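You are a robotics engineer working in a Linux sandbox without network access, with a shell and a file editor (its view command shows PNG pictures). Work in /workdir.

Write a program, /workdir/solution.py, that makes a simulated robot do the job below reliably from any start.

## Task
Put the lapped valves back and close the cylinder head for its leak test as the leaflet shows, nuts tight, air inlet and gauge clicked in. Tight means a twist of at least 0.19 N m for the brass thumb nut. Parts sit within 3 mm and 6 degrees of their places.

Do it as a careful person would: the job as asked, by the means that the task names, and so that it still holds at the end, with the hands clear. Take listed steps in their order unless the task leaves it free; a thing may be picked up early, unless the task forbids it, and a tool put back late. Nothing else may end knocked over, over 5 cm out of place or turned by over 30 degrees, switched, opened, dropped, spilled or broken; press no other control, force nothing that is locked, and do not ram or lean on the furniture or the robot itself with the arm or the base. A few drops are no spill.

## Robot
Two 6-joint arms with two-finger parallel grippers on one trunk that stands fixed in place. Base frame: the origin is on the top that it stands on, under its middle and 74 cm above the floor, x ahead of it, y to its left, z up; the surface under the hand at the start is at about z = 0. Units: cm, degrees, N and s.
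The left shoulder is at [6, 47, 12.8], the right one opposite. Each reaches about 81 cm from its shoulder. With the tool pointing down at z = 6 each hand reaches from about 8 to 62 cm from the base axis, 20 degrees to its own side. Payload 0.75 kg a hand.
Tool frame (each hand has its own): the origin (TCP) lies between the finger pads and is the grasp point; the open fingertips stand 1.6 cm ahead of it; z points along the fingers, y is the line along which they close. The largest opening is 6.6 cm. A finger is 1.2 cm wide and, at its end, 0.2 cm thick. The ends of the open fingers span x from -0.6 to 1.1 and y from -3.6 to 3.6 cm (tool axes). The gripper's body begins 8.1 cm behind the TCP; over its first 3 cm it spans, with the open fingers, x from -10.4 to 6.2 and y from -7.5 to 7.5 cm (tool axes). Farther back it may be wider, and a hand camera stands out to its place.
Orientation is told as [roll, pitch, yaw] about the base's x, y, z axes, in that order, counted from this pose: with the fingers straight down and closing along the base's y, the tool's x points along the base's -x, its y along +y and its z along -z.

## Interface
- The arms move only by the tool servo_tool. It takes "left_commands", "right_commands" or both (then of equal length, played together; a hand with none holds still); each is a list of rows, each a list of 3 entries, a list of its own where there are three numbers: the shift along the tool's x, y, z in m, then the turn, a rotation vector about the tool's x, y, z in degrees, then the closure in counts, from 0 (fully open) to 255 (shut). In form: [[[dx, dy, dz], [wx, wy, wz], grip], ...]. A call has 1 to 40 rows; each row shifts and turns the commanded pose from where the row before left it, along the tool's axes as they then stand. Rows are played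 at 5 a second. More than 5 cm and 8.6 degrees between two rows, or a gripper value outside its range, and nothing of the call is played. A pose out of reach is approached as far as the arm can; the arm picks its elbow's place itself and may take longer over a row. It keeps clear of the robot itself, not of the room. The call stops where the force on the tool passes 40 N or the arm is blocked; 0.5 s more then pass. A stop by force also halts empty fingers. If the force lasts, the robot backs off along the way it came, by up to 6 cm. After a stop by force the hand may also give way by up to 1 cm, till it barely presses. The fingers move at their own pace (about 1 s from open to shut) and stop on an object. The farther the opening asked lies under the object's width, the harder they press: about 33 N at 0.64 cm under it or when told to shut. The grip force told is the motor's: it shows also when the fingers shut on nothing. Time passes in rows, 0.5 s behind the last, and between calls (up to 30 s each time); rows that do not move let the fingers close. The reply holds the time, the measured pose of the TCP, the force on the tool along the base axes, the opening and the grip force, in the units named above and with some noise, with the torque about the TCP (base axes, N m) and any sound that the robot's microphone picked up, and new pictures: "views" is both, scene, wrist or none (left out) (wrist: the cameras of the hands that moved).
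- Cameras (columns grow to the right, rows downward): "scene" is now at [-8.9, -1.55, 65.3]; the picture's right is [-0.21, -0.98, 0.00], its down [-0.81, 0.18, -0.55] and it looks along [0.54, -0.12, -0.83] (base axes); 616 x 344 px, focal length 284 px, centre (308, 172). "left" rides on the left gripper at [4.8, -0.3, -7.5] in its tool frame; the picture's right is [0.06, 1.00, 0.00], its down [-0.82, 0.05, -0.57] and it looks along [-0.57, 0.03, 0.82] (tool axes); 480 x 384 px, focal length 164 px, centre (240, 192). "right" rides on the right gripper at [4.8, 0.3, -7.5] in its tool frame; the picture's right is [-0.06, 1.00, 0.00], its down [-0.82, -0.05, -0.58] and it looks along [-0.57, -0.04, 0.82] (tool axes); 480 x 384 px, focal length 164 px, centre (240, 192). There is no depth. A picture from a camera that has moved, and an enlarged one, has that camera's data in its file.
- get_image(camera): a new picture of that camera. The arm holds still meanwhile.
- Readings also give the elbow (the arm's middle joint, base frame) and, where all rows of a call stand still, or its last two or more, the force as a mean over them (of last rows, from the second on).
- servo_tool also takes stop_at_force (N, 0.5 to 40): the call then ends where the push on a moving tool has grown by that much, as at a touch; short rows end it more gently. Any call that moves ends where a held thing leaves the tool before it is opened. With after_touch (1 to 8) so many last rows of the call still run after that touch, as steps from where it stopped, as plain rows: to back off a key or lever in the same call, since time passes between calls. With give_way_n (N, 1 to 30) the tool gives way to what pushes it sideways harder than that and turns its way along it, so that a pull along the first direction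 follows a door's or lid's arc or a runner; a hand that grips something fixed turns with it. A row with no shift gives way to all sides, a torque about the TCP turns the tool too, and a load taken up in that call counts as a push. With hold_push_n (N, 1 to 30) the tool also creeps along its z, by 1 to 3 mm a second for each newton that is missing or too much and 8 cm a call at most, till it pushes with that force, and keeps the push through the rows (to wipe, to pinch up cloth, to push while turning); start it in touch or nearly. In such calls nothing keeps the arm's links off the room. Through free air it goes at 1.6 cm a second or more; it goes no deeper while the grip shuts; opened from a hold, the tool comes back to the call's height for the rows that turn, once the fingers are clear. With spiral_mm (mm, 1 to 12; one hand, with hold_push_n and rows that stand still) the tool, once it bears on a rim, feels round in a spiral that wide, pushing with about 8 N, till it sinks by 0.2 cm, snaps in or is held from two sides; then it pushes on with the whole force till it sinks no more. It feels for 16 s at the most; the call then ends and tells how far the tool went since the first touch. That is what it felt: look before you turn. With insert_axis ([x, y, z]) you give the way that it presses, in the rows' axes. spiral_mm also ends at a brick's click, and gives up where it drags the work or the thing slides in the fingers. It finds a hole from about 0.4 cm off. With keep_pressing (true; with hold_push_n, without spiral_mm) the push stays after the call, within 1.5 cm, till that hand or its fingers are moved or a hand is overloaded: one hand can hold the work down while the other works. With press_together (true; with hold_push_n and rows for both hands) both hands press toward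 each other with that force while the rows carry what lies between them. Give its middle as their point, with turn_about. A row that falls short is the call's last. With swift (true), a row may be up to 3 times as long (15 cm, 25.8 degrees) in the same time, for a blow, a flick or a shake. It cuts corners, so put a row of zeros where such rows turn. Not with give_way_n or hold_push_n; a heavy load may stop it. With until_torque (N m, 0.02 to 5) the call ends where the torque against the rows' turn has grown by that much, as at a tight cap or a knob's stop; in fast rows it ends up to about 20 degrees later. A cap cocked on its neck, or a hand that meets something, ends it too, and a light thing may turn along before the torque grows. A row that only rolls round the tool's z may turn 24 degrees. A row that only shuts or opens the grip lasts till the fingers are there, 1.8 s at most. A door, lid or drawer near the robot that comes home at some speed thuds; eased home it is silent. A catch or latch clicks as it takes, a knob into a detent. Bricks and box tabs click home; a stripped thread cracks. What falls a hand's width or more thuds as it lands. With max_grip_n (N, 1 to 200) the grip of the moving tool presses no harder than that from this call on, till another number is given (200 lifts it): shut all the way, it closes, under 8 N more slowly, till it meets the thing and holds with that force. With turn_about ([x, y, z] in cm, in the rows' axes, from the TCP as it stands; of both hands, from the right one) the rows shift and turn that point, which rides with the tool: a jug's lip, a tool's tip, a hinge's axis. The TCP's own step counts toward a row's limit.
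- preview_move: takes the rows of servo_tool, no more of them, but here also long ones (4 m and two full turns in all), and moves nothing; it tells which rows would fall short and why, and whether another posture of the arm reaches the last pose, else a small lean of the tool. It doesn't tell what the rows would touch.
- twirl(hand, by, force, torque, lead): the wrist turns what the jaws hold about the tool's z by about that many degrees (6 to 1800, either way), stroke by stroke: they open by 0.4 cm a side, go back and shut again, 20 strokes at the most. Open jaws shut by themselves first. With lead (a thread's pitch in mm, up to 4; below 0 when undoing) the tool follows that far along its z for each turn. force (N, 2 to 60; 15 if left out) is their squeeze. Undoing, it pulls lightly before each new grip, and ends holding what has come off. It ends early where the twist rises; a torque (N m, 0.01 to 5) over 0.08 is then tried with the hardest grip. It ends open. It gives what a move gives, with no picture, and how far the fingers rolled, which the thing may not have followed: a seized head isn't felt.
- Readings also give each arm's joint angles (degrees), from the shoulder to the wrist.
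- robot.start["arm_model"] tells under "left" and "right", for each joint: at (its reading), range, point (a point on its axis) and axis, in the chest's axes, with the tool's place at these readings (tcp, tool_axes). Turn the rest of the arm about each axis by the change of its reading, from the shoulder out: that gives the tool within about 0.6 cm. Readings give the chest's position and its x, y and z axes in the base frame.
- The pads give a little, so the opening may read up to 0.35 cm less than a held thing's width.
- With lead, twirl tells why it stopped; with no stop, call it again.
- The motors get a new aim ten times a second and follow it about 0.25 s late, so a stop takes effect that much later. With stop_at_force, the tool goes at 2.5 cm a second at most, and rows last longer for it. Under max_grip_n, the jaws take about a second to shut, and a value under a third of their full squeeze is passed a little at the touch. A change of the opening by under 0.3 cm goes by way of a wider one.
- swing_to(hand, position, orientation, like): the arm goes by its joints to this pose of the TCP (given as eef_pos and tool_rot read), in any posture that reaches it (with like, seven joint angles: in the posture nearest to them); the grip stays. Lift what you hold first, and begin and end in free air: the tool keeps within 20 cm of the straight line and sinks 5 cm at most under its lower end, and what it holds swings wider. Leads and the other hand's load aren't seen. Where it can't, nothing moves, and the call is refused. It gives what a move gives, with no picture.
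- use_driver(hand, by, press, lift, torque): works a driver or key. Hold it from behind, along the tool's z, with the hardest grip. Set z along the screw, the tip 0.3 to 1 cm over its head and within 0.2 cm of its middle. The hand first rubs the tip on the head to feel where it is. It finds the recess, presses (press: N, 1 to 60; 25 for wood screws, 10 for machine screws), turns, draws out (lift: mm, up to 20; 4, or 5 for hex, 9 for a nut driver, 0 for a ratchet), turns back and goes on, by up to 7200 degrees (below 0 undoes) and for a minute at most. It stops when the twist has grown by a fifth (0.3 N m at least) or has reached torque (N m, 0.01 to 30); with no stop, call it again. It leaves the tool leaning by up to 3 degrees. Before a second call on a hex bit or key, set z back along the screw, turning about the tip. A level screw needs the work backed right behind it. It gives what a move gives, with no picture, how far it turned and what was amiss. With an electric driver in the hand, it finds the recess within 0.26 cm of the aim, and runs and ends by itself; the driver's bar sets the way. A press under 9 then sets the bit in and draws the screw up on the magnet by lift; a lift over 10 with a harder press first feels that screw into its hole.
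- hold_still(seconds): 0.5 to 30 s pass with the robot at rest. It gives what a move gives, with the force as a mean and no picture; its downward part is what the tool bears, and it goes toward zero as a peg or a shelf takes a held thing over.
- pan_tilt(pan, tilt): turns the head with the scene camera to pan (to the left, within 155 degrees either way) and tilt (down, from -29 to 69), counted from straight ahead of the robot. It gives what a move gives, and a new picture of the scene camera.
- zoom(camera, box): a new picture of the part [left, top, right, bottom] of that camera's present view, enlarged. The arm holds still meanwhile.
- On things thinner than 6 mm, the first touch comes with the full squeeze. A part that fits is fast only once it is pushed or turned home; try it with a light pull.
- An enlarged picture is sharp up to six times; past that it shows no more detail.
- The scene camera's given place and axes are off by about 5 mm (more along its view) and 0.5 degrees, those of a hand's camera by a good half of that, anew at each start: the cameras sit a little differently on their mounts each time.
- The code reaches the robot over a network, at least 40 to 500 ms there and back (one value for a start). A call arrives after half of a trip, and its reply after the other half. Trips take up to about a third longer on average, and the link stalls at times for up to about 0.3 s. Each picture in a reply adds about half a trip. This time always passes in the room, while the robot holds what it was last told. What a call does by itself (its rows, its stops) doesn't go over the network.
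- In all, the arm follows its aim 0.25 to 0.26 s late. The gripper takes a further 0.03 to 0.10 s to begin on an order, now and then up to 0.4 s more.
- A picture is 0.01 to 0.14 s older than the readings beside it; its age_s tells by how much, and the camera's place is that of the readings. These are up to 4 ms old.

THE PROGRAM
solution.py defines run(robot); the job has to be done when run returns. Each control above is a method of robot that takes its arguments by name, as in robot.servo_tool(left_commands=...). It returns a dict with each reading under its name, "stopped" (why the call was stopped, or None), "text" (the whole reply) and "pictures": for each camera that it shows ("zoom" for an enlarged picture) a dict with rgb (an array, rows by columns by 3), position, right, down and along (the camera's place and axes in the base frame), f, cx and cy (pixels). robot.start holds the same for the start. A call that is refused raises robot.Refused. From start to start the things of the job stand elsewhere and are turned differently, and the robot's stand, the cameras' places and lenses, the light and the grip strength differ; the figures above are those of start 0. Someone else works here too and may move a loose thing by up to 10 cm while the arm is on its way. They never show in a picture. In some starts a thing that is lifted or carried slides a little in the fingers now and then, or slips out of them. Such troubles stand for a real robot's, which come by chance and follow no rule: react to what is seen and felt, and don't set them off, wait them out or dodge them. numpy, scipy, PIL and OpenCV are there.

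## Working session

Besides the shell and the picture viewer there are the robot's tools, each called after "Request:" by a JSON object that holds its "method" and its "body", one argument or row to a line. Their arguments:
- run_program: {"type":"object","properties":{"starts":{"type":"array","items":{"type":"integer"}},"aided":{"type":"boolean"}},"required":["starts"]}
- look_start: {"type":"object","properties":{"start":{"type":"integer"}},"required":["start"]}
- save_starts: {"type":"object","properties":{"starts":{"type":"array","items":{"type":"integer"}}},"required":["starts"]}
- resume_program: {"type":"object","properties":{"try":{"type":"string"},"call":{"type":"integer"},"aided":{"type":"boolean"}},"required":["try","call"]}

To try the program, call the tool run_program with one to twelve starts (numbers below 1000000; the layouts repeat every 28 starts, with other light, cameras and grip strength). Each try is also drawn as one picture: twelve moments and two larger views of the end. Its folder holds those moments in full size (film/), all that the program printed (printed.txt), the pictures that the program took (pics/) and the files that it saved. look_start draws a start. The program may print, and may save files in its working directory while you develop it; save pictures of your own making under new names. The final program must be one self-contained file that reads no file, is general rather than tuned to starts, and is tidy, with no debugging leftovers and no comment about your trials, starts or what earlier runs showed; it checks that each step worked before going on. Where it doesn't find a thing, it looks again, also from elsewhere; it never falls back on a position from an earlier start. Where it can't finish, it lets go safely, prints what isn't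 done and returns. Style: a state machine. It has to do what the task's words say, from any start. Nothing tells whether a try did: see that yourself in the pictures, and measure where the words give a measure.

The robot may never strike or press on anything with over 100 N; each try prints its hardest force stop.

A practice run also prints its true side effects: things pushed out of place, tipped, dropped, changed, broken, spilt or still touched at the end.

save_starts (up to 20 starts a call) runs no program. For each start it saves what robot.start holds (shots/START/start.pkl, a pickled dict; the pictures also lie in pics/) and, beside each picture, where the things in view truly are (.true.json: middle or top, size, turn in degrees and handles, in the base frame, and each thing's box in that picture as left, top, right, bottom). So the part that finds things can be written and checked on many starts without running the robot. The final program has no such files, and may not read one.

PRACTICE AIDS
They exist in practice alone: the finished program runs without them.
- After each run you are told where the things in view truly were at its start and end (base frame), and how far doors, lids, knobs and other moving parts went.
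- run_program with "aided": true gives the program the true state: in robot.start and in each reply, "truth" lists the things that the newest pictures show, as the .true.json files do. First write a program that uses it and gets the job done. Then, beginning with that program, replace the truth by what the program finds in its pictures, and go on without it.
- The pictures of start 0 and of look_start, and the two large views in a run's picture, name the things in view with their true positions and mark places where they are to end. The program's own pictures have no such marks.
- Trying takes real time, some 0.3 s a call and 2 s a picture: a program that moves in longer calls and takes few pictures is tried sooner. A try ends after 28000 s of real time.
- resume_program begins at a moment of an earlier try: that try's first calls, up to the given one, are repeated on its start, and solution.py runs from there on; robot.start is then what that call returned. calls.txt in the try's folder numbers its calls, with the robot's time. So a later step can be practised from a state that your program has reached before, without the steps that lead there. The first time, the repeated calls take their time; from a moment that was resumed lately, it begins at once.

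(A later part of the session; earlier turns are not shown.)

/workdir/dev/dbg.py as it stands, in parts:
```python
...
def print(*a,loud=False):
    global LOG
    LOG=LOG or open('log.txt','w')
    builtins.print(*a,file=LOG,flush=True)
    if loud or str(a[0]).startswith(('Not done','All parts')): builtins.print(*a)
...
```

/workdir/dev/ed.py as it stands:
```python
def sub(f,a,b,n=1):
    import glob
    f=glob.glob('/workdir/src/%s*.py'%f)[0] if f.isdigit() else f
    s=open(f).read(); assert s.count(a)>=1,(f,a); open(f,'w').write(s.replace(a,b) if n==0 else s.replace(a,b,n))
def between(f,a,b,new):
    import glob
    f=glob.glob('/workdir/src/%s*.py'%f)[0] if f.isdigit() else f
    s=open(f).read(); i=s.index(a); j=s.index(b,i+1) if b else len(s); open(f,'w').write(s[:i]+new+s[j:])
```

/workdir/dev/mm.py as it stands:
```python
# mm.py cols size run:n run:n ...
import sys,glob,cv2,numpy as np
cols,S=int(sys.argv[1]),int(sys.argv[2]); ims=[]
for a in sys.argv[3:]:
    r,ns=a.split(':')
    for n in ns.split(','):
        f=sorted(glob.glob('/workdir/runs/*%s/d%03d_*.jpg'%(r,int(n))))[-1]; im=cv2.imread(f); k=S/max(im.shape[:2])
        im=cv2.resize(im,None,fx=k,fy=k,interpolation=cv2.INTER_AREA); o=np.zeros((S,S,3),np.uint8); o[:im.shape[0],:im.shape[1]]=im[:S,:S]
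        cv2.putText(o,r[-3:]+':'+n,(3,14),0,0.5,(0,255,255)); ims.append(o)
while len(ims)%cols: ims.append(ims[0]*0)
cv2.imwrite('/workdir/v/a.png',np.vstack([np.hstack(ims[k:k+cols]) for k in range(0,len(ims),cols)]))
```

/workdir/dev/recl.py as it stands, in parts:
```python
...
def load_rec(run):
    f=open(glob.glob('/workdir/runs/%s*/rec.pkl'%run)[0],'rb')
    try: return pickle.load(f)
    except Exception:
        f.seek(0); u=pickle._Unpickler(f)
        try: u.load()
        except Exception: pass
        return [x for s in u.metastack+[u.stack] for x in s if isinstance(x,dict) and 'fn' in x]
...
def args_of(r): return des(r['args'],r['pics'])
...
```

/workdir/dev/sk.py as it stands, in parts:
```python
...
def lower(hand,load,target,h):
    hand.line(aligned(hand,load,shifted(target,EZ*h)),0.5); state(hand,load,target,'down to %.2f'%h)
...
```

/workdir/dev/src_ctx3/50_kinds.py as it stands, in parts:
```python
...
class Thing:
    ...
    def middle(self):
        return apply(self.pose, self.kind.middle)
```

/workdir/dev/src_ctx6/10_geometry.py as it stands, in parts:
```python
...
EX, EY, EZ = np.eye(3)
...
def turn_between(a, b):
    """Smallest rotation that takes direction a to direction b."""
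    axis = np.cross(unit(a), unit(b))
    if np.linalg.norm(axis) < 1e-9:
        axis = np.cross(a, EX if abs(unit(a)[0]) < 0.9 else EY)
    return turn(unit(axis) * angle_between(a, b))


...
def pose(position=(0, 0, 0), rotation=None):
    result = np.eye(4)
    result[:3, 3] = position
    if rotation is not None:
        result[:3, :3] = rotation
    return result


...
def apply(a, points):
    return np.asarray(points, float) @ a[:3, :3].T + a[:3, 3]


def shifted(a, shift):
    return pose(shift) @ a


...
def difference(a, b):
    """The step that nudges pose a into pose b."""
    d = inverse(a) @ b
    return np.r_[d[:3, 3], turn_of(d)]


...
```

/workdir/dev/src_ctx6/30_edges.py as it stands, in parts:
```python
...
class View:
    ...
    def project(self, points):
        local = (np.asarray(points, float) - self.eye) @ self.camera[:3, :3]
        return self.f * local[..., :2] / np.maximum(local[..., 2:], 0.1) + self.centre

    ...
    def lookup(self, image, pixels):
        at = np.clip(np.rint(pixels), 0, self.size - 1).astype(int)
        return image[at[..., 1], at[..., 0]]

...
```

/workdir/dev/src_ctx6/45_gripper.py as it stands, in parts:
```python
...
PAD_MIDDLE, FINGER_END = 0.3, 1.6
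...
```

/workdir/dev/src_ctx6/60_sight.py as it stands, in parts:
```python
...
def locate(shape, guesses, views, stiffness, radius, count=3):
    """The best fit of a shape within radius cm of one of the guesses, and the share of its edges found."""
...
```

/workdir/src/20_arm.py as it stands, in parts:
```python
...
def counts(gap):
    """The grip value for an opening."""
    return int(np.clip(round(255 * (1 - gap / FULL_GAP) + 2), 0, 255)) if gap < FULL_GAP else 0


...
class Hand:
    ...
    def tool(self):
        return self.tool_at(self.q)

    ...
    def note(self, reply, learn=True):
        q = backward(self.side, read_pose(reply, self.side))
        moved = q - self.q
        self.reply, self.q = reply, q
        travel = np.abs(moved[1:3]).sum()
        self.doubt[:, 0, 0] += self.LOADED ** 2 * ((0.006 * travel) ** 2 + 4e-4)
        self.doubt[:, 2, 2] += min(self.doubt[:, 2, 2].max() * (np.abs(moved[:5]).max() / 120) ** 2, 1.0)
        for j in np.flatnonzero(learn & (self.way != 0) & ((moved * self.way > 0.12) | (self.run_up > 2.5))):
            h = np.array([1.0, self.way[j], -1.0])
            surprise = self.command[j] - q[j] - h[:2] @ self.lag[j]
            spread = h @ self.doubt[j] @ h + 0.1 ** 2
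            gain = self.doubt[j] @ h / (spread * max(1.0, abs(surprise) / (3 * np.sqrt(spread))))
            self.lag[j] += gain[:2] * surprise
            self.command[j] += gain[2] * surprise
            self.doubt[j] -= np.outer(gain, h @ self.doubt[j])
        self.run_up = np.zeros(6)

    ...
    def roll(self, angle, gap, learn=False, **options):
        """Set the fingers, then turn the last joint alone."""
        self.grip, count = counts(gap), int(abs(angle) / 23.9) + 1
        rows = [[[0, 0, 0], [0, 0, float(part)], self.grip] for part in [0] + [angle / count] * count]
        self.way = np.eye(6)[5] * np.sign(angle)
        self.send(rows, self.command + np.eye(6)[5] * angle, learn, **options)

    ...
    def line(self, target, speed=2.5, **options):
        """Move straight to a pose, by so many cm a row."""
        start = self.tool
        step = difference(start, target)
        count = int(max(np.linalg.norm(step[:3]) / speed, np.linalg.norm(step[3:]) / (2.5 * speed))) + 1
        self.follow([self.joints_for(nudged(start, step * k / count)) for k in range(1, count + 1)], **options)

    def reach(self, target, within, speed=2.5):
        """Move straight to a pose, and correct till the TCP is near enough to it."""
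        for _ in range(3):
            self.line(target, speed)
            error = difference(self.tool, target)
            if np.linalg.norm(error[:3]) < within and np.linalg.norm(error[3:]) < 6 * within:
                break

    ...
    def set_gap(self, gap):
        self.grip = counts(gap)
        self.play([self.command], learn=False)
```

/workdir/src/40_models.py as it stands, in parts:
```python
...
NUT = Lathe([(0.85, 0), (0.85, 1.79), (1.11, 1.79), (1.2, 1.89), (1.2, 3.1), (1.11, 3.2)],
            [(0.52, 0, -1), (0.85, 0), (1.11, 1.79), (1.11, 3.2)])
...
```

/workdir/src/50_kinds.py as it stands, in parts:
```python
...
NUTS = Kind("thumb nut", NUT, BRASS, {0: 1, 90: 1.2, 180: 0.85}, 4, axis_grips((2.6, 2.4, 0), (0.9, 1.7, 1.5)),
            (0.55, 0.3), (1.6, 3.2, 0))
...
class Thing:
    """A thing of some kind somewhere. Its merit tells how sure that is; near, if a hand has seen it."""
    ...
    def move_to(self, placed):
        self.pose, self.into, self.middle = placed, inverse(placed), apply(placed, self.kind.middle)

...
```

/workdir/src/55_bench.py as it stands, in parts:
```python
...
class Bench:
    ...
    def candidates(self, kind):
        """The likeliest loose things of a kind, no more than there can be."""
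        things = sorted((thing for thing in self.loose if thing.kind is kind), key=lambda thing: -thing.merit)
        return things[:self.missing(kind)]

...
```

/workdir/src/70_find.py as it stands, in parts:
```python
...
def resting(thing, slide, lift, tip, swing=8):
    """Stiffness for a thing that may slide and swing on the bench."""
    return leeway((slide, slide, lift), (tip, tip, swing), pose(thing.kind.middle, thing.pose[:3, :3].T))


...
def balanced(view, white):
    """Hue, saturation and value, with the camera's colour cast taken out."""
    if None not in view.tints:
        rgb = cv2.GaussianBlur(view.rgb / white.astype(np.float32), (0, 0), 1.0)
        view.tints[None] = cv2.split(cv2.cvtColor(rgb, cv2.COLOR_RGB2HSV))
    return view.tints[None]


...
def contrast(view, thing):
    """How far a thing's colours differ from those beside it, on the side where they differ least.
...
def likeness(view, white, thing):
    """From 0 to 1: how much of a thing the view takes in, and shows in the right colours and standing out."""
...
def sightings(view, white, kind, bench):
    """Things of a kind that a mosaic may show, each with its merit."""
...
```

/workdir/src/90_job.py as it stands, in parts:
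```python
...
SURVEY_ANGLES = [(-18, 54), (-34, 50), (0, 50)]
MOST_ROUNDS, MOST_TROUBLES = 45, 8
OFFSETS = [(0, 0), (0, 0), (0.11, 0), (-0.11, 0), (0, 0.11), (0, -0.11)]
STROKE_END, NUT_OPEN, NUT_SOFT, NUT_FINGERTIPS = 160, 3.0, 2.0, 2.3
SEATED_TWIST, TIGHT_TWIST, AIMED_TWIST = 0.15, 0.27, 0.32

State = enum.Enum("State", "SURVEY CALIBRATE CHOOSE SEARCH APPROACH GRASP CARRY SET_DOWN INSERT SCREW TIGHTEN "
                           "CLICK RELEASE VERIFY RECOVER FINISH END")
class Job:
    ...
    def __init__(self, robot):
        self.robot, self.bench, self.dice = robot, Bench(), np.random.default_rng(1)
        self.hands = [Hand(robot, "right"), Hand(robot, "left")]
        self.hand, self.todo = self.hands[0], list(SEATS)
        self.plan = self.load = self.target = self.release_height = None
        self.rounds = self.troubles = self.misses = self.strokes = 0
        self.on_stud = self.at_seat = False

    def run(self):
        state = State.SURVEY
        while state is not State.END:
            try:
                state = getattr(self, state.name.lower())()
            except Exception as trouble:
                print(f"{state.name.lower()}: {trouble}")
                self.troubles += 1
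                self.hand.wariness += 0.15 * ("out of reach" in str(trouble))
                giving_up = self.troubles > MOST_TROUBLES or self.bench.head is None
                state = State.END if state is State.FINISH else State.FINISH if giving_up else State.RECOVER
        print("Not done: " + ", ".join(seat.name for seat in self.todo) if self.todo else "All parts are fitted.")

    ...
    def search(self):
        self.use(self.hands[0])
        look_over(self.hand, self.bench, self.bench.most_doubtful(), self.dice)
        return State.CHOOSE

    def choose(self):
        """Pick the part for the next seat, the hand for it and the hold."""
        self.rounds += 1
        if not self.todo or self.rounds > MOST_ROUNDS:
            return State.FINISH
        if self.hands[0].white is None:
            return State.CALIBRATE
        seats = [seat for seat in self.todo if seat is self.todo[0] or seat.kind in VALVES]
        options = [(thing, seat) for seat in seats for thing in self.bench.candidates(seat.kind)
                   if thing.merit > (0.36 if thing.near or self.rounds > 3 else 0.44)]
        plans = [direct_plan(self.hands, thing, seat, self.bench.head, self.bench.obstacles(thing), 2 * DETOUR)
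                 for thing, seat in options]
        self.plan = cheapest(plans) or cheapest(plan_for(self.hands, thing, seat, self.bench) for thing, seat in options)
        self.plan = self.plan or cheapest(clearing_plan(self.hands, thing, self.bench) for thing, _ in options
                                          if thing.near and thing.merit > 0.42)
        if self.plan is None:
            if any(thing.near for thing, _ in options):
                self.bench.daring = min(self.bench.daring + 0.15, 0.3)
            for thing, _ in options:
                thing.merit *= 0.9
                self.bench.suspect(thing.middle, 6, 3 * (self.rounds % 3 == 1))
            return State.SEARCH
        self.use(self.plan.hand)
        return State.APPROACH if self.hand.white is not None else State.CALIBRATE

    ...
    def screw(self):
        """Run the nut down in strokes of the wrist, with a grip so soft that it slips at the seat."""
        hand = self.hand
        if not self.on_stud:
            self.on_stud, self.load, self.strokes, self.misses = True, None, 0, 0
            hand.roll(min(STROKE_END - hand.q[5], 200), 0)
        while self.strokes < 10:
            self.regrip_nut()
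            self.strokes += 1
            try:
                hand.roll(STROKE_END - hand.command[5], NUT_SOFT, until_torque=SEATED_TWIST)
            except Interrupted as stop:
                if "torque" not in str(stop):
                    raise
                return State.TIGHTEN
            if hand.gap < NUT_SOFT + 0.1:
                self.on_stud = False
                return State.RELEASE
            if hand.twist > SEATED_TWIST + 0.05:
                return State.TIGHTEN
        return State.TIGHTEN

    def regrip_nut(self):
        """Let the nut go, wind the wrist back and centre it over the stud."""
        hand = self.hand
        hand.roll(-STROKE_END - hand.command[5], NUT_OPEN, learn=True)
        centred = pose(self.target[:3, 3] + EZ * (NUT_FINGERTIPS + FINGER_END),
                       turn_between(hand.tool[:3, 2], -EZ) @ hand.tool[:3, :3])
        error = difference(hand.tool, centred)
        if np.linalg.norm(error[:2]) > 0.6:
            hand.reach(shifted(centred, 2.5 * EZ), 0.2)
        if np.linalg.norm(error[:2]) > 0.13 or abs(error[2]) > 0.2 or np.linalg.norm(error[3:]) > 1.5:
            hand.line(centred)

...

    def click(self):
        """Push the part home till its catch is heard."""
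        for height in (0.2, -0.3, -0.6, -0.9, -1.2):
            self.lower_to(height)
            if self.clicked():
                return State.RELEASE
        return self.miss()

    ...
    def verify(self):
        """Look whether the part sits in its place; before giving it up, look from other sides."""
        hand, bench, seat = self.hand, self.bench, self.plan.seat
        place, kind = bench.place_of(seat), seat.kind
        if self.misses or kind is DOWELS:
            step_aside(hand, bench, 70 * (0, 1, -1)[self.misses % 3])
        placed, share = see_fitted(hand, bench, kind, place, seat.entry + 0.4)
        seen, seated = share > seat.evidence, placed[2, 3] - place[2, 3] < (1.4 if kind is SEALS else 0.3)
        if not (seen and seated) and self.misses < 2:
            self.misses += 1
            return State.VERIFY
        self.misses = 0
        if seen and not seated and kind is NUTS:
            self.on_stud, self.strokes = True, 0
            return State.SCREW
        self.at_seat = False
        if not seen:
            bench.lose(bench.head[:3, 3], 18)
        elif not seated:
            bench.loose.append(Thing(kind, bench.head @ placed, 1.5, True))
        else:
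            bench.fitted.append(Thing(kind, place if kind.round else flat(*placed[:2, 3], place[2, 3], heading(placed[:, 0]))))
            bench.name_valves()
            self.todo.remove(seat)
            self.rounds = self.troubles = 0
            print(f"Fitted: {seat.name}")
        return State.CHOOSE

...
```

```bash
cd /workdir && python3 - <<'E'
import re,glob
for f in sorted(glob.glob('runs/03[45]_*/log.txt')):
    out=[];cur=None;st=''
    for l in open(f):
        if l.startswith('TIGHTEN'): st='T'; out.append('[')
        elif l[0].isupper():
            if st=='T': out.append(']')
            st=''
            if l.startswith('Fitted: thumb'): out.append('|')
        m=re.search(r'tw (-?[\d.]+) gap ([\d.]+) (\d+)N',l)
        if m and st=='T': out.append('%d'%round(100*float(m.group(1)))); g=m.group(3)
    print(f[5:17],g+'N',' '.join(out).replace('[ ','[').replace(' ]',']'))
E
```

```text
034_start198 31N [35 33 33 25 28 20 12 10 24 37 [26 26 20 17 10 22 35 45] | [31 33 30 24 21 15 12 26 38 43] | [38 44] | [35 35 34 23 25 18 17 28 40 40] |
034_start199 26N [12 11 13 14 17 23 27 36 33 41] | [25 28 38 17 25 32 16 40 52] | [30 37 38 28 34 21 19 16 27 37 [24 35 35 30 26 22 22 15 15 25] | [30 44] |
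034_start202 33N [28 35 50] | [40 40 36 29 26 22 12 17 32 44] | [10 13 18 20 25 29 37 36 44] | [42 42] |
034_start208 32N [37 31 35 28 24 22 15 19 40 53] | [27 34 44] | [34 41 43 37 39 29 29 33 33 [19 16 14 27 41] | [40 42 31 26 30 23 11 19 25 37 [18 17 18 38 47] |
034_start210 33N [11 14 14 19 25 23 25 31 33 35 [41 43] | [33 41 44] | [16 6 15 25 30 34 36 43] | [24 23 17 12 8 10 31 37 34 33 [31 21 19 13 3 12 26 34 45] |
034_start211 33N [11 14 22 27 33 44] | [25 34 42] | [41] | [18 34 42] |
034_start214 31N [30 40 48] | [35 38 46] | [27 37 28 25 25 15 23 37 48] | [35 45] |
034_start218 32N [31 42] | [6 11 16 16 21 25 29 36] | [12 14 26 26 30 26 38 42] | [37] |
035_start196 27N [41 41] | [16 14 22 15 26 27 26 34 37 45] | [8 4 12 18 24 29 35 43] | [17 17 22 19 20 27 32 35 41] |
035_start205 30N [13 7 16 12 21 25 24 25 39 38] | [26 34 44 47] | [39] | [29 31 23 25 23 24 15 [19 16 12 20 34 44] |
035_start207 25N [32 32 33 31 18 21 19 18 21 39 [24 15 17 25 33 31 27 27 21 17] | [32 39 37 30 27 28 24 19 17 29 [29 26 17 17 15 21 27 39] | [32 35 32 27 21 19 14 12 12 25 [15 3 10 19 27 32 31 38 29 26] | [3 8 9 19 18 28 29 38 34 32 [9 22 33 40] |
035_start212 24N [26 35 33 10 23 17 25 29 [14 20 15 28 21 3 7 [15 17 16 28 40 34 23 24 23 15] | [15 12 14 22 25 27 32 32 31 28 [15 14 15 26 37 35 30 29 22 18] | [-3] [20 14 15 18] [15 13 11 14 26 32 36 34 29 24] | [14 14 21 22 24 32 34 38 33 33 [30 33 34 31 30 26 20 16 17 23] |
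035_start213 32N [31 8 37 44] | [33 39] | [6 6 10 15 22 21 32 29 38 42] | [31 45 39] |
035_start215 22N [12 13 15 19 25 33 31 35 26 25 [14 11 5 8 8 16 23 18 24] [22 16 5 10 15 14 21 21 3] [13 8 15 24 31 28 38 37 28 26] | [23 20 18 14 11 15 15 20 23 22] [18 18 9 10 25 26 31 29 22 25 [20 22 10 9 15 26 36 28 29 20] | [35 27 28 27 18 13 6 13 25 29 [6 10 18 31 25 23 21 16 12 10 [8 13 22 26 23 26 21 6 11 19 [17 11 17 31 30 29 28 21 18 15 [18 8 15 19 34 31 29 19 20 17] | [20 18 12 14 8 15 21 30 28 21 [15 8 9 19 24 29 28 26 22 19] |
035_start216 32N [27 24 16 11 16 28 38 48] | [20 34 42 43] | [26 33 41] | [33 44] |
035_start217 32N [19 16 22 18 28 31 38 37 44 46] | [18 22 22 26 34 34 39 40 49] | [7 12 18 21 27 30 28 43] | [38 43] |
```

```bash
cd /workdir && python3 - <<'E'
import re,glob,numpy as np
free=[];sd=[];drop=[]
for f in sorted(glob.glob('runs/03[245]_*/log.txt')):
    L=open(f).read().split('\n'); g=None; peaks=[]; cur=0
    for i,l in enumerate(L):
        m=re.search(r'roll (\d+) .*tw (-?[\d.]+) gap ([\d.]+) (\d+)N',l)
        if m and int(m.group(1))>300 and 'STOP' not in l: free.append(float(m.group(2)))
        if m and int(m.group(1))==3:
            g=m.group(4)
            if 'still' in L[i+1]:
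                s=[float(x.split()[1]) for x in L[i+1:i+4]]; sd.append(np.var(s,ddof=1)); drop.append(s[2]-s[0]); cur=max(cur,np.mean(s))
        if l.startswith('Fitted: thumb'): peaks.append(round(cur,2)); cur=0
    print(f[5:17],g,peaks)
print('free',np.mean(free),np.std(free),len(free),'still sd',np.sqrt(np.mean(sd)),'drift',np.mean(drop))
E
grep -n -A14 "screw: stopped" runs/035_start213/log.txt | cut -c1-160; grep -B5 "screw: stopped" runs/035_start213/log.txt | cut -c1-260
```

```text
032_start141 26 [np.float64(0.3), 0, np.float64(0.3), np.float64(0.28)]
032_start144 33 [np.float64(0.32), np.float64(0.31), np.float64(0.31), np.float64(0.33)]
032_start145 32 [np.float64(0.32), np.float64(0.36), np.float64(0.35), np.float64(0.29)]
032_start147 33 [np.float64(0.3), np.float64(0.32), np.float64(0.38), np.float64(0.29)]
032_start148 30 [np.float64(0.28), np.float64(0.32), np.float64(0.3), np.float64(0.35)]
032_start150 28 [np.float64(0.33), np.float64(0.28), np.float64(0.31), np.float64(0.31)]
032_start153 32 [np.float64(0.29), np.float64(0.33), np.float64(0.3), np.float64(0.31)]
032_start155 None []
034_start198 31 [np.float64(0.34), np.float64(0.33), np.float64(0.34), np.float64(0.3)]
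034_start199 26 [np.float64(0.32), np.float64(0.36), np.float64(0.28), np.float64(0.33)]
034_start202 33 [np.float64(0.34), np.float64(0.33), np.float64(0.31), np.float64(0.3)]
034_start208 32 [np.float64(0.37), np.float64(0.3), np.float64(0.32), np.float64(0.39)]
034_start210 33 [np.float64(0.32), np.float64(0.32), np.float64(0.31), np.float64(0.32)]
034_start211 33 [np.float64(0.28), np.float64(0.34), np.float64(0.35), np.float64(0.31)]
034_start214 31 [np.float64(0.36), np.float64(0.34), np.float64(0.36), np.float64(0.35)]
034_start218 32 [np.float64(0.34), np.float64(0.32), np.float64(0.32), np.float64(0.31)]
035_start196 27 [np.float64(0.36), np.float64(0.3), np.float64(0.32), np.float64(0.3)]
035_start205 30 [np.float64(0.31), np.float64(0.32), np.float64(0.3), np.float64(0.36)]
035_start207 25 [np.float64(0.3), np.float64(0.3), np.float64(0.27), np.float64(0.3)]
035_start212 24 [np.float64(0.28), np.float64(0.28), np.float64(0.31), np.float64(0.31)]
035_start213 32 [np.float64(0.29), np.float64(0.3), np.float64(0.36), np.float64(0.3)]
035_start215 22 [np.float64(0.28), np.float64(0.27), np.float64(0.28), np.float64(0.28)]
035_start216 32 [np.float64(0.37), np.float64(0.32), np.float64(0.32), np.float64(0.35)]
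035_start217 32 [np.float64(0.31), np.float64(0.38), np.float64(0.34), np.float64(0.32)]
free 0.029946140035906642 0.030598411858468434 557 still sd 0.03976011777674116 drift -0.06475336322869955
257:screw: stopped in row 13 (right hand): the held thing left the tool; the commanded pose is now the measured one
258-RECOVER t=642 c=330 real=618
259-SCREW t=644 c=331 real=619
260-   line off [0.10 -0.24 0.42 -0.23 -0.49 0.30] lag [-0.01 -0.88 -0.05 -0.05 -0.33 -0.00] [0.20 0.61 0.46 0.09 0.30 0.15]
261-   roll 320 q5 78.0 tip [-0.18 0.15 1.99] tw 0.03 gap 2.28 16N [0.40 0.50 1.80] STOP
262-TIGHTEN t=654 c=337 real=633
263-   roll 3 q5 80.3 tip [-0.18 0.15 1.99] tw 0.06 gap 2.21 32N [0.90 3.60 -0.20] 
264-   roll 3 q5 83.8 tip [-0.18 0.16 1.99] tw 0.06 gap 2.21 32N [0.60 3.60 1.10] 
265-   roll 3 q5 87.0 tip [-0.17 0.17 1.99] tw 0.10 gap 2.21 32N [2.00 3.80 4.30] 
266-   roll 3 q5 90.3 tip [-0.16 0.17 1.99] tw 0.15 gap 2.21 32N [1.80 3.30 4.30] 
267-   roll 3 q5 93.4 tip [-0.16 0.18 1.99] tw 0.22 gap 2.21 32N [2.30 3.20 3.50] 
268-   roll 3 q5 96.8 tip [-0.14 0.17 1.99] tw 0.21 gap 2.21 32N [0.90 3.40 1.80] 
269-   roll 3 q5 99.9 tip [-0.16 0.19 1.99] tw 0.32 gap 2.23 31N [0.50 2.80 0.40] 
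270-      still 0.26
271-      still 0.22
   roll 319 q5 159.0 tip [-0.06 -0.02 2.09] tw 0.02 gap 2.31 18N [3.50 6.20 0.70] 
   roll 320 q5 159.1 tip [-0.04 0.03 2.13] tw 0.00 gap 2.25 16N [-5.70 -7.00 0.30] 
   roll 320 q5 159.4 tip [-0.05 0.09 2.13] tw 0.02 gap 2.31 19N [-5.30 -7.20 0.50] 
   roll 320 q5 80.4 tip [-1.21 0.53 2.09] tw -0.04 gap 1.89 0N [1.20 3.30 -0.10] STOP
   text: ["right joints allow a turn about the tool's z of: [90.0, -250.0]", 'stopped in row 13 (right hand): the held thing left the tool; the commanded pose is now the measured one'] [24.17 -16.10 15.37] [58.53 1.43 102.63 1.05 75.90 80.37] [1.20 3.30 -0.10]
screw: stopped in row 13 (right hand): the held thing left the tool; the commanded pose is now the measured one
```

```bash
cd /workdir && grep -E "seen|plan|Fitted|SEARCH" runs/035_start196/log.txt | cut -c1-260 | head -48 | grep -v "^SEARCH"; grep -B7 -A8 "GAP WRONG" runs/035_start212/log.txt | cut -c1-200
```

```text
   seen plate [46.09 -37.62 1.40] t0 0.86 | seal [38.82 8.19 1.35] t0 0.84 | gauge [20.53 -22.38 2.50] t0 0.68 | thumb nut [50.72 -15.89 1.60] t0 0.75 | thumb nut [14.00 -37.22 1.60] t0 0.74 | thumb nut [7.76 -31.52 1.60] t0 0.73 | air inlet [38.09 -27.69 2.15
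   seen thumb nut [50.38 -15.87 1.60] t0 0.70 | dowel [32.55 -25.46 0.98] t0 0.52 | thumb nut [40.67 -22.18 1.60] t0 0.32 leaf 54.6 d1
   plan large valve [9.57 -13.86 0.66] -> large valve right lean 68 z6.7 depth 0.55 cost 1.6
Fitted: large valve
   plan small valve [14.76 -4.62 0.66] -> small valve right lean 75 z6.7 depth 0.70 cost 2.8
Fitted: small valve
   plan dowel [16.00 -16.45 0.98] -> dowel 1 right lean 15 z1.6 depth 0.45 cost 1.0
Fitted: dowel 1
   plan dowel [32.55 -25.46 0.98] -> dowel 2 right lean 15 z1.6 depth 0.45 cost 1.2
Fitted: dowel 2
   plan seal [38.82 8.19 1.35] -> seal right lean 22 z0.1 depth 0.10 cost 2.9
Fitted: seal
   plan plate [46.09 -37.62 1.40] -> plate right lean 0 z2.2 depth 0.65 cost 0.1
Fitted: plate
   plan thumb nut [7.76 -31.52 1.60] -> thumb nut 1 right lean 0 z2.6 depth 0.55 cost 0.1
Fitted: thumb nut 1
   plan thumb nut [50.38 -15.87 1.60] -> thumb nut 2 right lean 0 z2.6 depth 0.55 cost 0.3
Fitted: thumb nut 2
   plan thumb nut [14.23 -37.09 1.60] -> bench right lean 15 z2.6 depth 0.55 cost 5.5
   plan thumb nut [8.93 -18.10 1.60] -> thumb nut 3 right lean 0 z2.6 depth 0.55 cost 0.0
Fitted: thumb nut 3
   seen  leaf 54.6 d60
   seen  leaf 54.6 d61
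   seen  leaf 54.6 d62
   seen  leaf 54.6 d63
   seen  leaf 54.6 d64
   seen  leaf 54.6 d65
   seen  leaf 54.6 d66
   seen  leaf 54.6 d67
   seen  leaf 54.6 d68
   seen  leaf 54.6 d69
   seen air inlet [37.93 -27.54 2.15] t0 0.59 leaf 54.6 d70
   seen  leaf 54.6 d71
   seen  leaf 54.6 d72
   look2 True [0.00 -0.00 0.00] 0.69  true[0.92 -0.20 -0.02] d9
   line off [0.23 0.17 0.91 0.36 1.30 0.19] lag [0.00 -1.58 0.36 -0.05 -0.22 0.00] [0.12 0.67 0.48 0.23 0.20 0.18]
   line off [0.15 0.13 0.57 0.00 0.79 0.08] lag [0.00 -1.32 0.37 -0.05 -0.23 0.00] [0.12 0.85 0.67 0.23 0.31 0.18]
   line off [0.16 -0.07 0.44 0.36 0.54 -0.09] lag [0.00 -1.15 0.37 -0.05 -0.24 0.00] [0.12 0.96 0.69 0.20 0.34 0.18]
   line off [0.18 0.01 0.42 0.08 0.67 -0.01] lag [0.00 -1.15 0.37 -0.05 -0.24 0.00] [0.12 0.96 0.69 0.20 0.34 0.18]
GRASP t=131 c=64 real=170
   at [0.19 0.01 0.42] [0.80 0.40 4.40]
   GAP WRONG
CHOOSE t=134 c=67 real=172
   plan small valve [28.38 6.70 0.62] -> bench right lean 82 z4.4 depth 0.30 cost 7.9
APPROACH t=134 c=67 real=193
   look small valve d [-0.22 0.15 0.00] z 0.63 tilt 83 merit 0.60 d10
   look2 True [0.00 0.01 -0.09] 0.68  true[0.94 -0.15 0.06] d11
GRASP t=157 c=72 real=207
   at [0.11 -0.03 -0.11] [1.70 2.10 5.00]
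   held [-0.04 -0.02 -0.05] [0.02 0.34 0.13] 0.65 gap 0.36  true[0.93 -0.21 0.06] d12
```

```bash
cd /workdir && grep -E "seen|plan|Fitted" runs/035_start196/log.txt | cut -c1-200 | sed -n 34,40p; python3 dev/mm.py 6 300 035_start196:1,60,61,62,63,64,65,66,67,68,69,70,71,72,73,74,75,76
```

```text
   seen  leaf 54.6 d72
   seen  leaf 54.6 d73
   seen thumb nut [40.73 -22.30 1.60] t0 0.70 | gauge [20.67 -22.38 2.50] t0 0.55 | air inlet [37.94 -27.68 2.15] t0 0.55 leaf 54.6 d74
   plan thumb nut [40.73 -22.30 1.60] -> thumb nut 4 right lean 0 z2.6 depth 0.30 cost 0.8
Fitted: thumb nut 4
   plan air inlet [37.94 -27.68 2.15] -> air inlet right lean 0 z2.4 depth 0.70 cost 0.8
Fitted: air inlet
```

View /workdir/v/a.png

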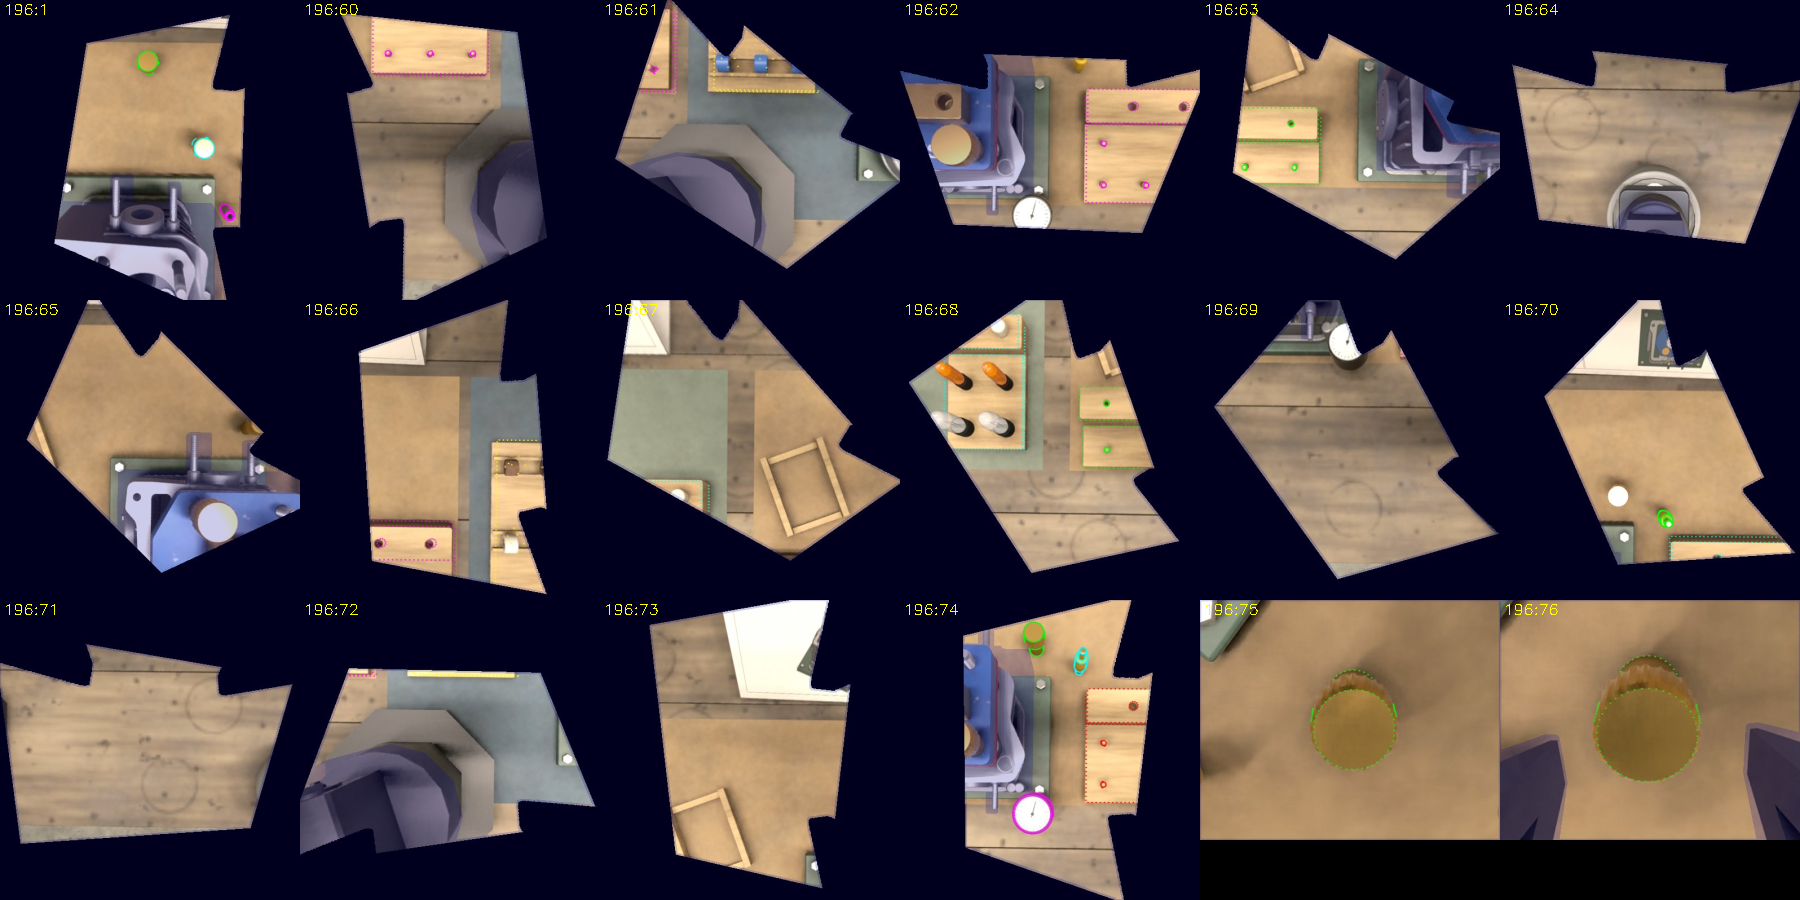

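```bash
cd /workdir/dev && cat > t3.py <<'E'
from recl import *
R=load_rec('035_start196')
for r in R:
    if r['fn']=='take_in' and r['n'] in (1,70):
        bench,view,white,near=args_of(r); print('white',white)
        t=Thing(NUTS,pose([40.7,-22.3,0])); pl,sh=locate(NUT,[t.pose],[view],resting(t,.6,.03,.3),1.0,2); t.move_to(pl)
        px=view.project(apply(t.pose,NUTS.inside))
        print(sh,likeness(view,white,t),view.lookup(view.rgb,px).mean(0),[np.median(view.lookup(c,px)) for c in balanced(view,white)],contrast(view,t))
        print([(x.middle.round(1),round(x.merit,2)) for x in sightings(view,white,NUTS,bench) if x.merit>.1][:6])
E
python3 t3.py; cat ../src/65_survey.py | sed -n 1,98p; grep -n "white" ../src/60_sight.py
```

```text
white [222.5 211.5 204. ]
0.690453813545432 0.45708333333333334 [241.04 236.83 197.62] [np.float32(79.736725), np.float32(0.15059169), np.float32(1.2047288)] 39.769424
[(array([ 50.4, -15.9,   1.6]), 0.7), (array([ 50.4, -15.9,   1.6]), 0.7), (array([ 40.7, -22.2,   1.6]), 0.32), (array([ 40.7, -22.2,   1.6]), 0.32), (array([ 51.2, -16.2,   1.2]), 0.17), (array([ 51.5, -15.4,   1.2]), 0.23)]
white [222.5 211.5 204. ]
0.8193514386256199 0.6 [250.08 248.21 245.88] [np.float32(205.25134), np.float32(0.08285247), np.float32(1.247874)] 47.819805
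[(array([ 38.3, -27.7,   1.6]), 0.1), (array([ 38.3, -28.4,   1.2]), 0.13), (array([ 37.1, -27. ,   1.2]), 0.14), (array([ 35.1, -29.6,   2.1]), 0.21), (array([ 38.6, -27.1,   1.2]), 0.11), (array([ 41. , -22.1,   1.2]), 0.13)]
# --------------------------------------------------------------------------------------------
# Overviews: enlarged pictures joined into one that looks straight down
# --------------------------------------------------------------------------------------------

MARGIN, DENSITY = 90, 14
STRAIGHT_DOWN = np.array([-EY, -EX, -EZ]).T


def lens_matrix(f, centre):
    return np.array([[f, 0, centre[0]], [0, f, centre[1]], [0, 0, 1]])


def tiles(lens, camera, area, height, density):
    """Boxes of a camera's picture that cover an area (x0, x1, y0, y1) with density pixels a cm."""
    size = np.array(lens["rgb"].shape[1::-1], float)
    x, y = np.meshgrid(np.linspace(*area[:2], 40), np.linspace(*area[2:], 40))
    local = apply(inverse(camera), np.c_[x.ravel(), y.ravel(), np.full(x.size, height)])
    local = local[local[:, 2] > 1]
    pixels = lens["f"] * local[:, :2] / local[:, 2:] + [lens["cx"], lens["cy"]]
    inside = ((pixels > 0) & (pixels < size)).all(1)
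    pixels, depths, boxes = pixels[inside], local[inside, 2], []
    top, bottom = (pixels[:, 1].min(), pixels[:, 1].max()) if len(pixels) else (0, 0)
    while top < bottom - 2:
        depth = depths[np.abs(pixels[:, 1] - top) < size[1] / 4].mean()
        span = size / np.clip(density * depth / lens["f"], 1, 6)
        top = min(top, size[1] - span[1])
        columns = pixels[np.abs(pixels[:, 1] - top - span[1] / 2) < span[1] / 2 + 2, 0]
        count = max(int(np.ceil(np.ptp(columns) / (0.98 * span[0]) - 0.15)), 1)
        middles = (columns.min() + columns.max()) / 2 + (np.arange(count) - (count - 1) / 2) * 0.98 * span[0]
        for left in np.clip(middles - span[0] / 2, 0, size[0] - span[0]):
            boxes.append([left, top, min(left + span[0], size[0]), min(top + span[1], size[1])])
        top += 0.97 * span[1] if top + span[1] < size[1] else size[1]
    return boxes


def mosaic(views, area, height, density=DENSITY):
    """One view, straight down from where these were taken, of an area at this height."""
    eye, size = views[0].eye, (int(density * (area[3] - area[2])), int(density * (area[1] - area[0])))
    whole = {"f": density * (eye[2] - height), "cx": density * (area[3] - eye[1]), "cy": density * (area[1] - eye[0])}
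    to_rays = STRAIGHT_DOWN @ np.linalg.inv(lens_matrix(whole["f"], (whole["cx"] - 0.5, whole["cy"] - 0.5)))
    total, weight = np.zeros((size[1], size[0], 3), np.float32), np.zeros((size[1], size[0]), np.float32)
    for view in views:
        warp = lens_matrix(view.f, view.centre) @ view.camera[:3, :3].T @ to_rays
        rgb, share = (cv2.warpPerspective(image, warp, size, flags=cv2.INTER_LINEAR | cv2.WARP_INVERSE_MAP)
                      for image in (view.rgb, 1 - view.hidden.astype(np.float32)))
        share = (share > 0.99).astype(np.float32)
        total += rgb * share[..., None]
        weight += share
    whole["rgb"] = np.rint(total / np.maximum(weight, 1)[..., None]).astype(np.uint8)
    return View(whole, pose(eye, STRAIGHT_DOWN), cv2.dilate((weight == 0).astype(np.uint8), np.ones((7, 7))))


def matches(view, edges, tint, kind, posture, headings):
    """Slide a thing in one posture over a mosaic, patch by patch; the best places as (score, pose).

    edges and tint are maps of half the mosaic's size.
    """
    edges, tint = padded(edges, MARGIN), padded(tint, MARGIN)
    middle = apply(posture, kind.middle)
    drop = view.eye[2] - middle[2]
    rise = apply(posture, kind.shape.edges(apply(inverse(posture), middle + [-20, 0, 40]))[0])[:, 2].std()
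    span = int(np.clip(0.11 * view.f / max(rise, 0.1), 24, 240))
    size, found = np.array(edges.shape[:0:-1]) - 2 * MARGIN, []
    counts = np.ceil(size / span).astype(int)
    half = np.ceil(size / counts / 2).astype(int)
    for cell in itertools.product(*map(range, counts)):
        centre = (2 * np.array(cell) + 1) * half
        (x0, y0), (x1, y1) = centre - half + MARGIN, centre + half + MARGIN
        if (tint[y0:y1, x0:x1] > 0.5).sum() < 4:
            continue
        spot = view.on_plane(2 * centre, middle[2])
        best, which = np.zeros(2 * half[::-1], np.float32), np.zeros(2 * half[::-1], int)
        poses = [flat(*spot[:2], 0, angle) @ shifted(posture, -middle * [1, 1, 0]) for angle in headings]
        for k, placed in enumerate(poses):
            points, tangents, _ = kind.shape.edges(apply(inverse(placed), view.eye))
            keep = np.linspace(0, len(points) - 1, min(len(points), 64)).astype(int)
            pixels = view.project(apply(placed, points[keep]))
            along = view.project(apply(placed, points[keep] + 0.01 * tangents[keep])) - pixels
            bins = np.rint(np.arctan2(along[:, 0], -along[:, 1]) * View.BINS / np.pi).astype(int) % View.BINS
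            score = slid([edges[b] for b in bins], pixels, half)
            score *= 0.2 + slid(itertools.repeat(tint), view.project(apply(placed, kind.inside)), half)
            which[score > best] = k
            np.maximum(best, score, out=best)
        peaks = (best == cv2.dilate(best, np.ones((9, 9)))) & (best > 0.12)
        for y, x in zip(*np.nonzero(peaks)):
            shift = STRAIGHT_DOWN[:, :2] @ ([x, y] - half) * 2 * drop / view.f
            found.append((float(best[y, x]), shifted(poses[which[y, x]], shift)))
    return found


def slid(maps, pixels, half):
    """The mean of the maps at these pixels, for every shift up to half."""
    total = np.zeros(2 * half[::-1], np.float32)
    for layer, (x, y) in zip(maps, np.rint(pixels / 2).astype(int) + MARGIN - half):
        piece = layer[max(y, 0):y + 2 * half[1], max(x, 0):x + 2 * half[0]]
        if piece.shape == total.shape:
            total += piece
    return total / len(pixels)
141:        self.hand.white = np.median(self.greys, 0)
```

```bash
cd /workdir/dev && cp -r ../src src_ctx8a && python3 - <<'E'
from ed import *
sub('70','''    """Hue, saturation and value, with the camera's colour cast taken out."""
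    if None not in view.tints:
        rgb = cv2.GaussianBlur(view.rgb / white.astype(np.float32), (0, 0), 1.0)
        view.tints[None] = cv2.split(cv2.cvtColor(rgb, cv2.COLOR_RGB2HSV))
''','''    """Hue, saturation and value, with the camera's colour cast taken out; what is burnt out counts as very bright."""
    if None not in view.tints:
        rgb = cv2.GaussianBlur(view.rgb / white.astype(np.float32), (0, 0), 1.0)
        hue, saturation, value = cv2.split(cv2.cvtColor(rgb, cv2.COLOR_RGB2HSV))
        view.tints[None] = hue, saturation, np.maximum(value, np.float32(1.45) * (view.rgb[..., 1] > 238))
''')
sub('20','''        for j in np.flatnonzero(learn & (self.way != 0) & ((moved * self.way > 0.12) | (self.run_up > 2.5))):
            h = np.array([1.0, self.way[j], -1.0])
            surprise = self.command[j] - q[j] - h[:2] @ self.lag[j]
            spread''','''        surprises = self.command - q - self.lag[:, 0] - self.way * self.lag[:, 1]
        telling = (moved * self.way > 0.12) | (self.run_up > 2.5) | (self.run_up > 0) & (surprises * self.way > 0.2)
        for j in np.flatnonzero(learn & (self.way != 0) & telling):
            h, surprise = np.array([1.0, self.way[j], -1.0]), surprises[j]
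            spread''')
# choose
between('90','        self.rounds += 1\n','        if self.hands[0].white is None','''        self.rounds += 1
        if not self.todo:
            return State.FINISH
''')
between('90','        options = [(thing, seat) for seat in seats','        plans = [direct_plan','''        known = [(thing, seat) for seat in seats for thing in self.bench.candidates(seat.kind)]
        options = [(thing, seat) for thing, seat in known
                   if thing.merit > (0.28 if self.rounds > 6 else 0.36 if thing.near or self.rounds > 3 else 0.44)]
''')
sub('90','''            for thing, _ in options:
                thing.merit *= 0.9
''','''            for thing, _ in known:
                thing.merit *= 0.9
''')
sub('90','MOST_ROUNDS, MOST_TROUBLES = 45, 8','MOST_STEPS, MOST_TROUBLES = 160, 10')
sub('90','SEATED_TWIST, TIGHT_TWIST, AIMED_TWIST = 0.15, 0.27, 0.32','SEATED_TWIST, TIGHT_TWISTS = 0.15, (0.32, 0.27, 0.27, 0.25, 0.24, 0.23)')
sub('90','''        self.rounds = self.troubles = self.misses = self.strokes = 0
''','''        self.steps = self.rounds = self.troubles = self.misses = self.strokes = self.twist = 0
''')
between('90','            try:\n                state = getattr','        print("Not done','''            self.steps += 1
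            if state is not State.FINISH and (self.steps > MOST_STEPS or self.troubles > MOST_TROUBLES):
                state = State.FINISH
            try:
                state = getattr(self, state.name.lower())()
            except Exception as trouble:
                print(f"{state.name.lower()}: {trouble}")
                self.troubles += 1
                self.hand.wariness += 0.15 * ("out of reach" in str(trouble))
                state = State.END if state is State.FINISH else State.SURVEY if self.bench.head is None else State.RECOVER
''')
sub('90','            self.rounds = self.troubles = 0\n','            self.steps = self.rounds = self.troubles = 0\n')
sub('90','''            self.on_stud, self.load, self.strokes, self.misses = True, None, 0, 0
''','''            self.on_stud, self.load = True, None
            self.strokes = self.misses = self.twist = 0
''')
between('90','    def regrip_nut(self):','    def click(self):','''    def over_nut(self):
        """The tool pose that has the fingers round the nut, with the wrist rolled as it is."""
        rotation = self.hand.tool[:3, :3]
        return pose(self.target[:3, 3] + EZ * (NUT_FINGERTIPS + FINGER_END), turn_between(rotation[:, 2], -EZ) @ rotation)

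    def off_nut(self):
        return np.linalg.norm(difference(self.hand.tool, self.over_nut())[:2])

    def regrip_nut(self):
        """Let the nut go, wind the wrist back and centre it over the stud; if it has strayed, from above."""
        hand, strayed = self.hand, self.off_nut() > 0.4
        if strayed:
            hand.set_gap(max(NUT_OPEN, hand.gap))
            hand.line(shifted(hand.tool, EZ * (difference(hand.tool, self.over_nut())[2] + 2.5)), 1.2, learn=False)
        hand.roll(-STROKE_END - hand.command[5], NUT_OPEN, learn=True)
        if strayed:
            hand.reach(shifted(self.over_nut(), 2.5 * EZ), 0.2)
        error = difference(hand.tool, self.over_nut())
        if np.linalg.norm(error[:2]) > 0.13 or abs(error[2]) > 0.2 or np.linalg.norm(error[3:]) > 1.5:
            hand.line(self.over_nut())

    def tighten(self):
        """Turn on in small steps with the hardest grip till the twist is enough; a weak hand aims lower each time.

        Where the pads slip over the knurl the twist rises and falls, so its peak is what counts.
        """
        hand, peak = self.hand, 0.0
        if hand.q[5] > STROKE_END - 35 or self.misses or self.off_nut() > 0.35:
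            self.regrip_nut()
        enough = TIGHT_TWISTS[min(self.misses, len(TIGHT_TWISTS) - 1)]
        for _ in range(10):
            hand.roll(3.5, 0)
            peak = max(peak, hand.twist)
            if hand.twist > max(self.twist, TIGHT_TWISTS[-1]) + 0.01:
                again = [self.robot.hold_still(seconds=0.5)[hand.side + "_torque"][2] for _ in range(3)]
                self.twist = max(self.twist, np.mean(again + [hand.twist]))
            if self.twist > TIGHT_TWISTS[0] or self.off_nut() > 0.45:
                break
        self.misses += 1
        if self.twist > TIGHT_TWISTS[min(self.misses, len(TIGHT_TWISTS) - 1)]:
            self.on_stud = False
            return State.RELEASE
        self.strokes = min(self.strokes, 8)
        return State.FINISH if self.misses > 9 else State.TIGHTEN if peak > SEATED_TWIST + 0.05 else State.SCREW

''')
sub('90','''        enough = TIGHT_TWISTS[min(self.misses, len(TIGHT_TWISTS) - 1)]
''','')
sub('90','''        if seen and not seated and kind is NUTS:
''','''        if seen and kind is NUTS and not (seated and self.twist > TIGHT_TWISTS[-1]):
''')
E
python3 t3.py; sed -n '/def screw/,/def over_nut/p' ../src/90_job.py; grep -n "STUDS\b.*=\|DOWEL_STUDS" ../src/40_models.py
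```

```text
white [222.5 211.5 204. ]
0.690453813545432 1.0 [241.04 236.83 197.62] [np.float32(79.736725), np.float32(0.15059169), np.float32(1.45)] 39.769424
[(array([ 40.7, -22.2,   1.6]), 0.69), (array([ 50.4, -15.9,   1.6]), 0.7), (array([ 40.7, -22.2,   1.6]), 0.69), (array([ 50.4, -15.9,   1.6]), 0.7), (array([ 39.7, -23.1,   1.2]), 0.19), (array([ 51.2, -16.2,   1.2]), 0.17)]
white [222.5 211.5 204. ]
0.8193514386256199 1.0 [250.08 248.21 245.88] [np.float32(205.25134), np.float32(0.08285247), np.float32(1.45)] 47.819805
[(array([ 40.7, -22.1,   1.6]), 0.82), (array([ 38.3, -27.7,   1.6]), 0.1), (array([ 40.7, -22.1,   1.6]), 0.82), (array([ 40.9, -22.2,   1.2]), 0.24), (array([ 40. , -21.7,   1.2]), 0.15), (array([ 38.3, -28.4,   1.2]), 0.13)]
    def screw(self):
        """Run the nut down in strokes of the wrist, with a grip so soft that it slips at the seat."""
        hand = self.hand
        if not self.on_stud:
            self.on_stud, self.load = True, None
            self.strokes = self.misses = self.twist = 0
            hand.roll(min(STROKE_END - hand.q[5], 200), 0)
        while self.strokes < 10:
            self.regrip_nut()
            self.strokes += 1
            try:
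                hand.roll(STROKE_END - hand.command[5], NUT_SOFT, until_torque=SEATED_TWIST)
            except Interrupted as stop:
                if "torque" not in str(stop):
                    raise
                return State.TIGHTEN
            if hand.gap < NUT_SOFT + 0.1:
                self.on_stud = False
                return State.RELEASE
            if hand.twist > SEATED_TWIST + 0.05:
                return State.TIGHTEN
        return State.TIGHTEN

    def over_nut(self):
7:DOWEL_STUDS = [(-2.7, -2.9), (3.3, 3.3)]
8:PLAIN_STUDS = [(-2.7, 3.5), (3.3, -2.6)]
9:STUDS = DOWEL_STUDS + PLAIN_STUDS
14:    + [ring([x, y, 0], 0.698) for x, y in DOWEL_STUDS] + [ring([x, y, 0], 0.466) for x, y in PLAIN_STUDS]
23:UNDER_DECK = Group([box(-5.8, 5.4, -4.4, 8.3, -1.1, 0, holes=[(0, 0, 2.738)] + [(x, y, 0.6) for x, y in DOWEL_STUDS]),
52:SEAL = Slab(COVER_OUTLINE, 0, 0.3, [(x, y, 0.645) for x, y in DOWEL_STUDS] + [(x, y, 0.455) for x, y in PLAIN_STUDS]
54:PLATE = Group([Slab(COVER_OUTLINE, 0, 1.2, [(x, y, 0.66) for x, y in DOWEL_STUDS]
55:                    + [(x, y, 0.48) for x, y in PLAIN_STUDS], trim=0.6),
```

```bash
cd /workdir/dev && python3 - <<'E'
from ed import *
sub('90','''            self.on_stud, self.load = True, None
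            self.strokes = self.misses = self.twist = 0
''','''            self.on_stud, self.load, self.strokes, self.misses = True, None, 0, 0
''')
sub('90','''        self.misses = 0
        if seen and kind is NUTS and not (seated and self.twist > TIGHT_TWISTS[-1]):
''','''        tight, self.misses, self.twist = self.twist > TIGHT_TWISTS[-1], 0, 0
        if seen and kind is NUTS and not (seated and tight):
''')
sub('90','''            hand.roll(3.5, 0)
            peak = max(peak, hand.twist)
''','''            hand.roll(3.5, 0)
            if hand.gap < NUT_SOFT + 0.1 or self.off_nut() > 0.45:
                break
            peak = max(peak, hand.twist)
''')
sub('90','if self.twist > TIGHT_TWISTS[0] or self.off_nut() > 0.45:','if self.twist > TIGHT_TWISTS[0]:')
E
cd ..; ls runs | head -30 | tr '\n' ' '; ls runs/00[1-3]*/pics 2>/dev/null | head -30 | tr '\n' ' '; ls v | head -40 | tr '\n' ' '; df -h /workdir | tail -1
```

```text
003_start0 004_start0 006_start0 007_start0 008_start0 009_start0 010_start0 011_start0 012_start0 013_start0 014_start0 015_start0 016_start0 017_start0 018_start0 019_start0 020_start0 021_start0 022_start0 023_start0 024_start0 025_start28 025_start29 025_start30 025_start31 026_start32 026_start33 026_start34 026_start35 026_start36 a.png b.png s0.png s10.png s20.png /dev/vda        252G  5.3G   76G   7% /
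```

```bash
cd /workdir; ls runs/003_start0 runs/003_start0/pics runs/004_start0/pics runs/006_start0/pics| head -60 | tr '\n' ' '
```

```text
runs/003_start0: calls.txt film.png leaf.png printed.txt solution.py ls: cannot access 'runs/003_start0/pics': No such file or directory
ls: cannot access 'runs/004_start0/pics': No such file or directory
ls: cannot access 'runs/006_start0/pics': No such file or directory
```

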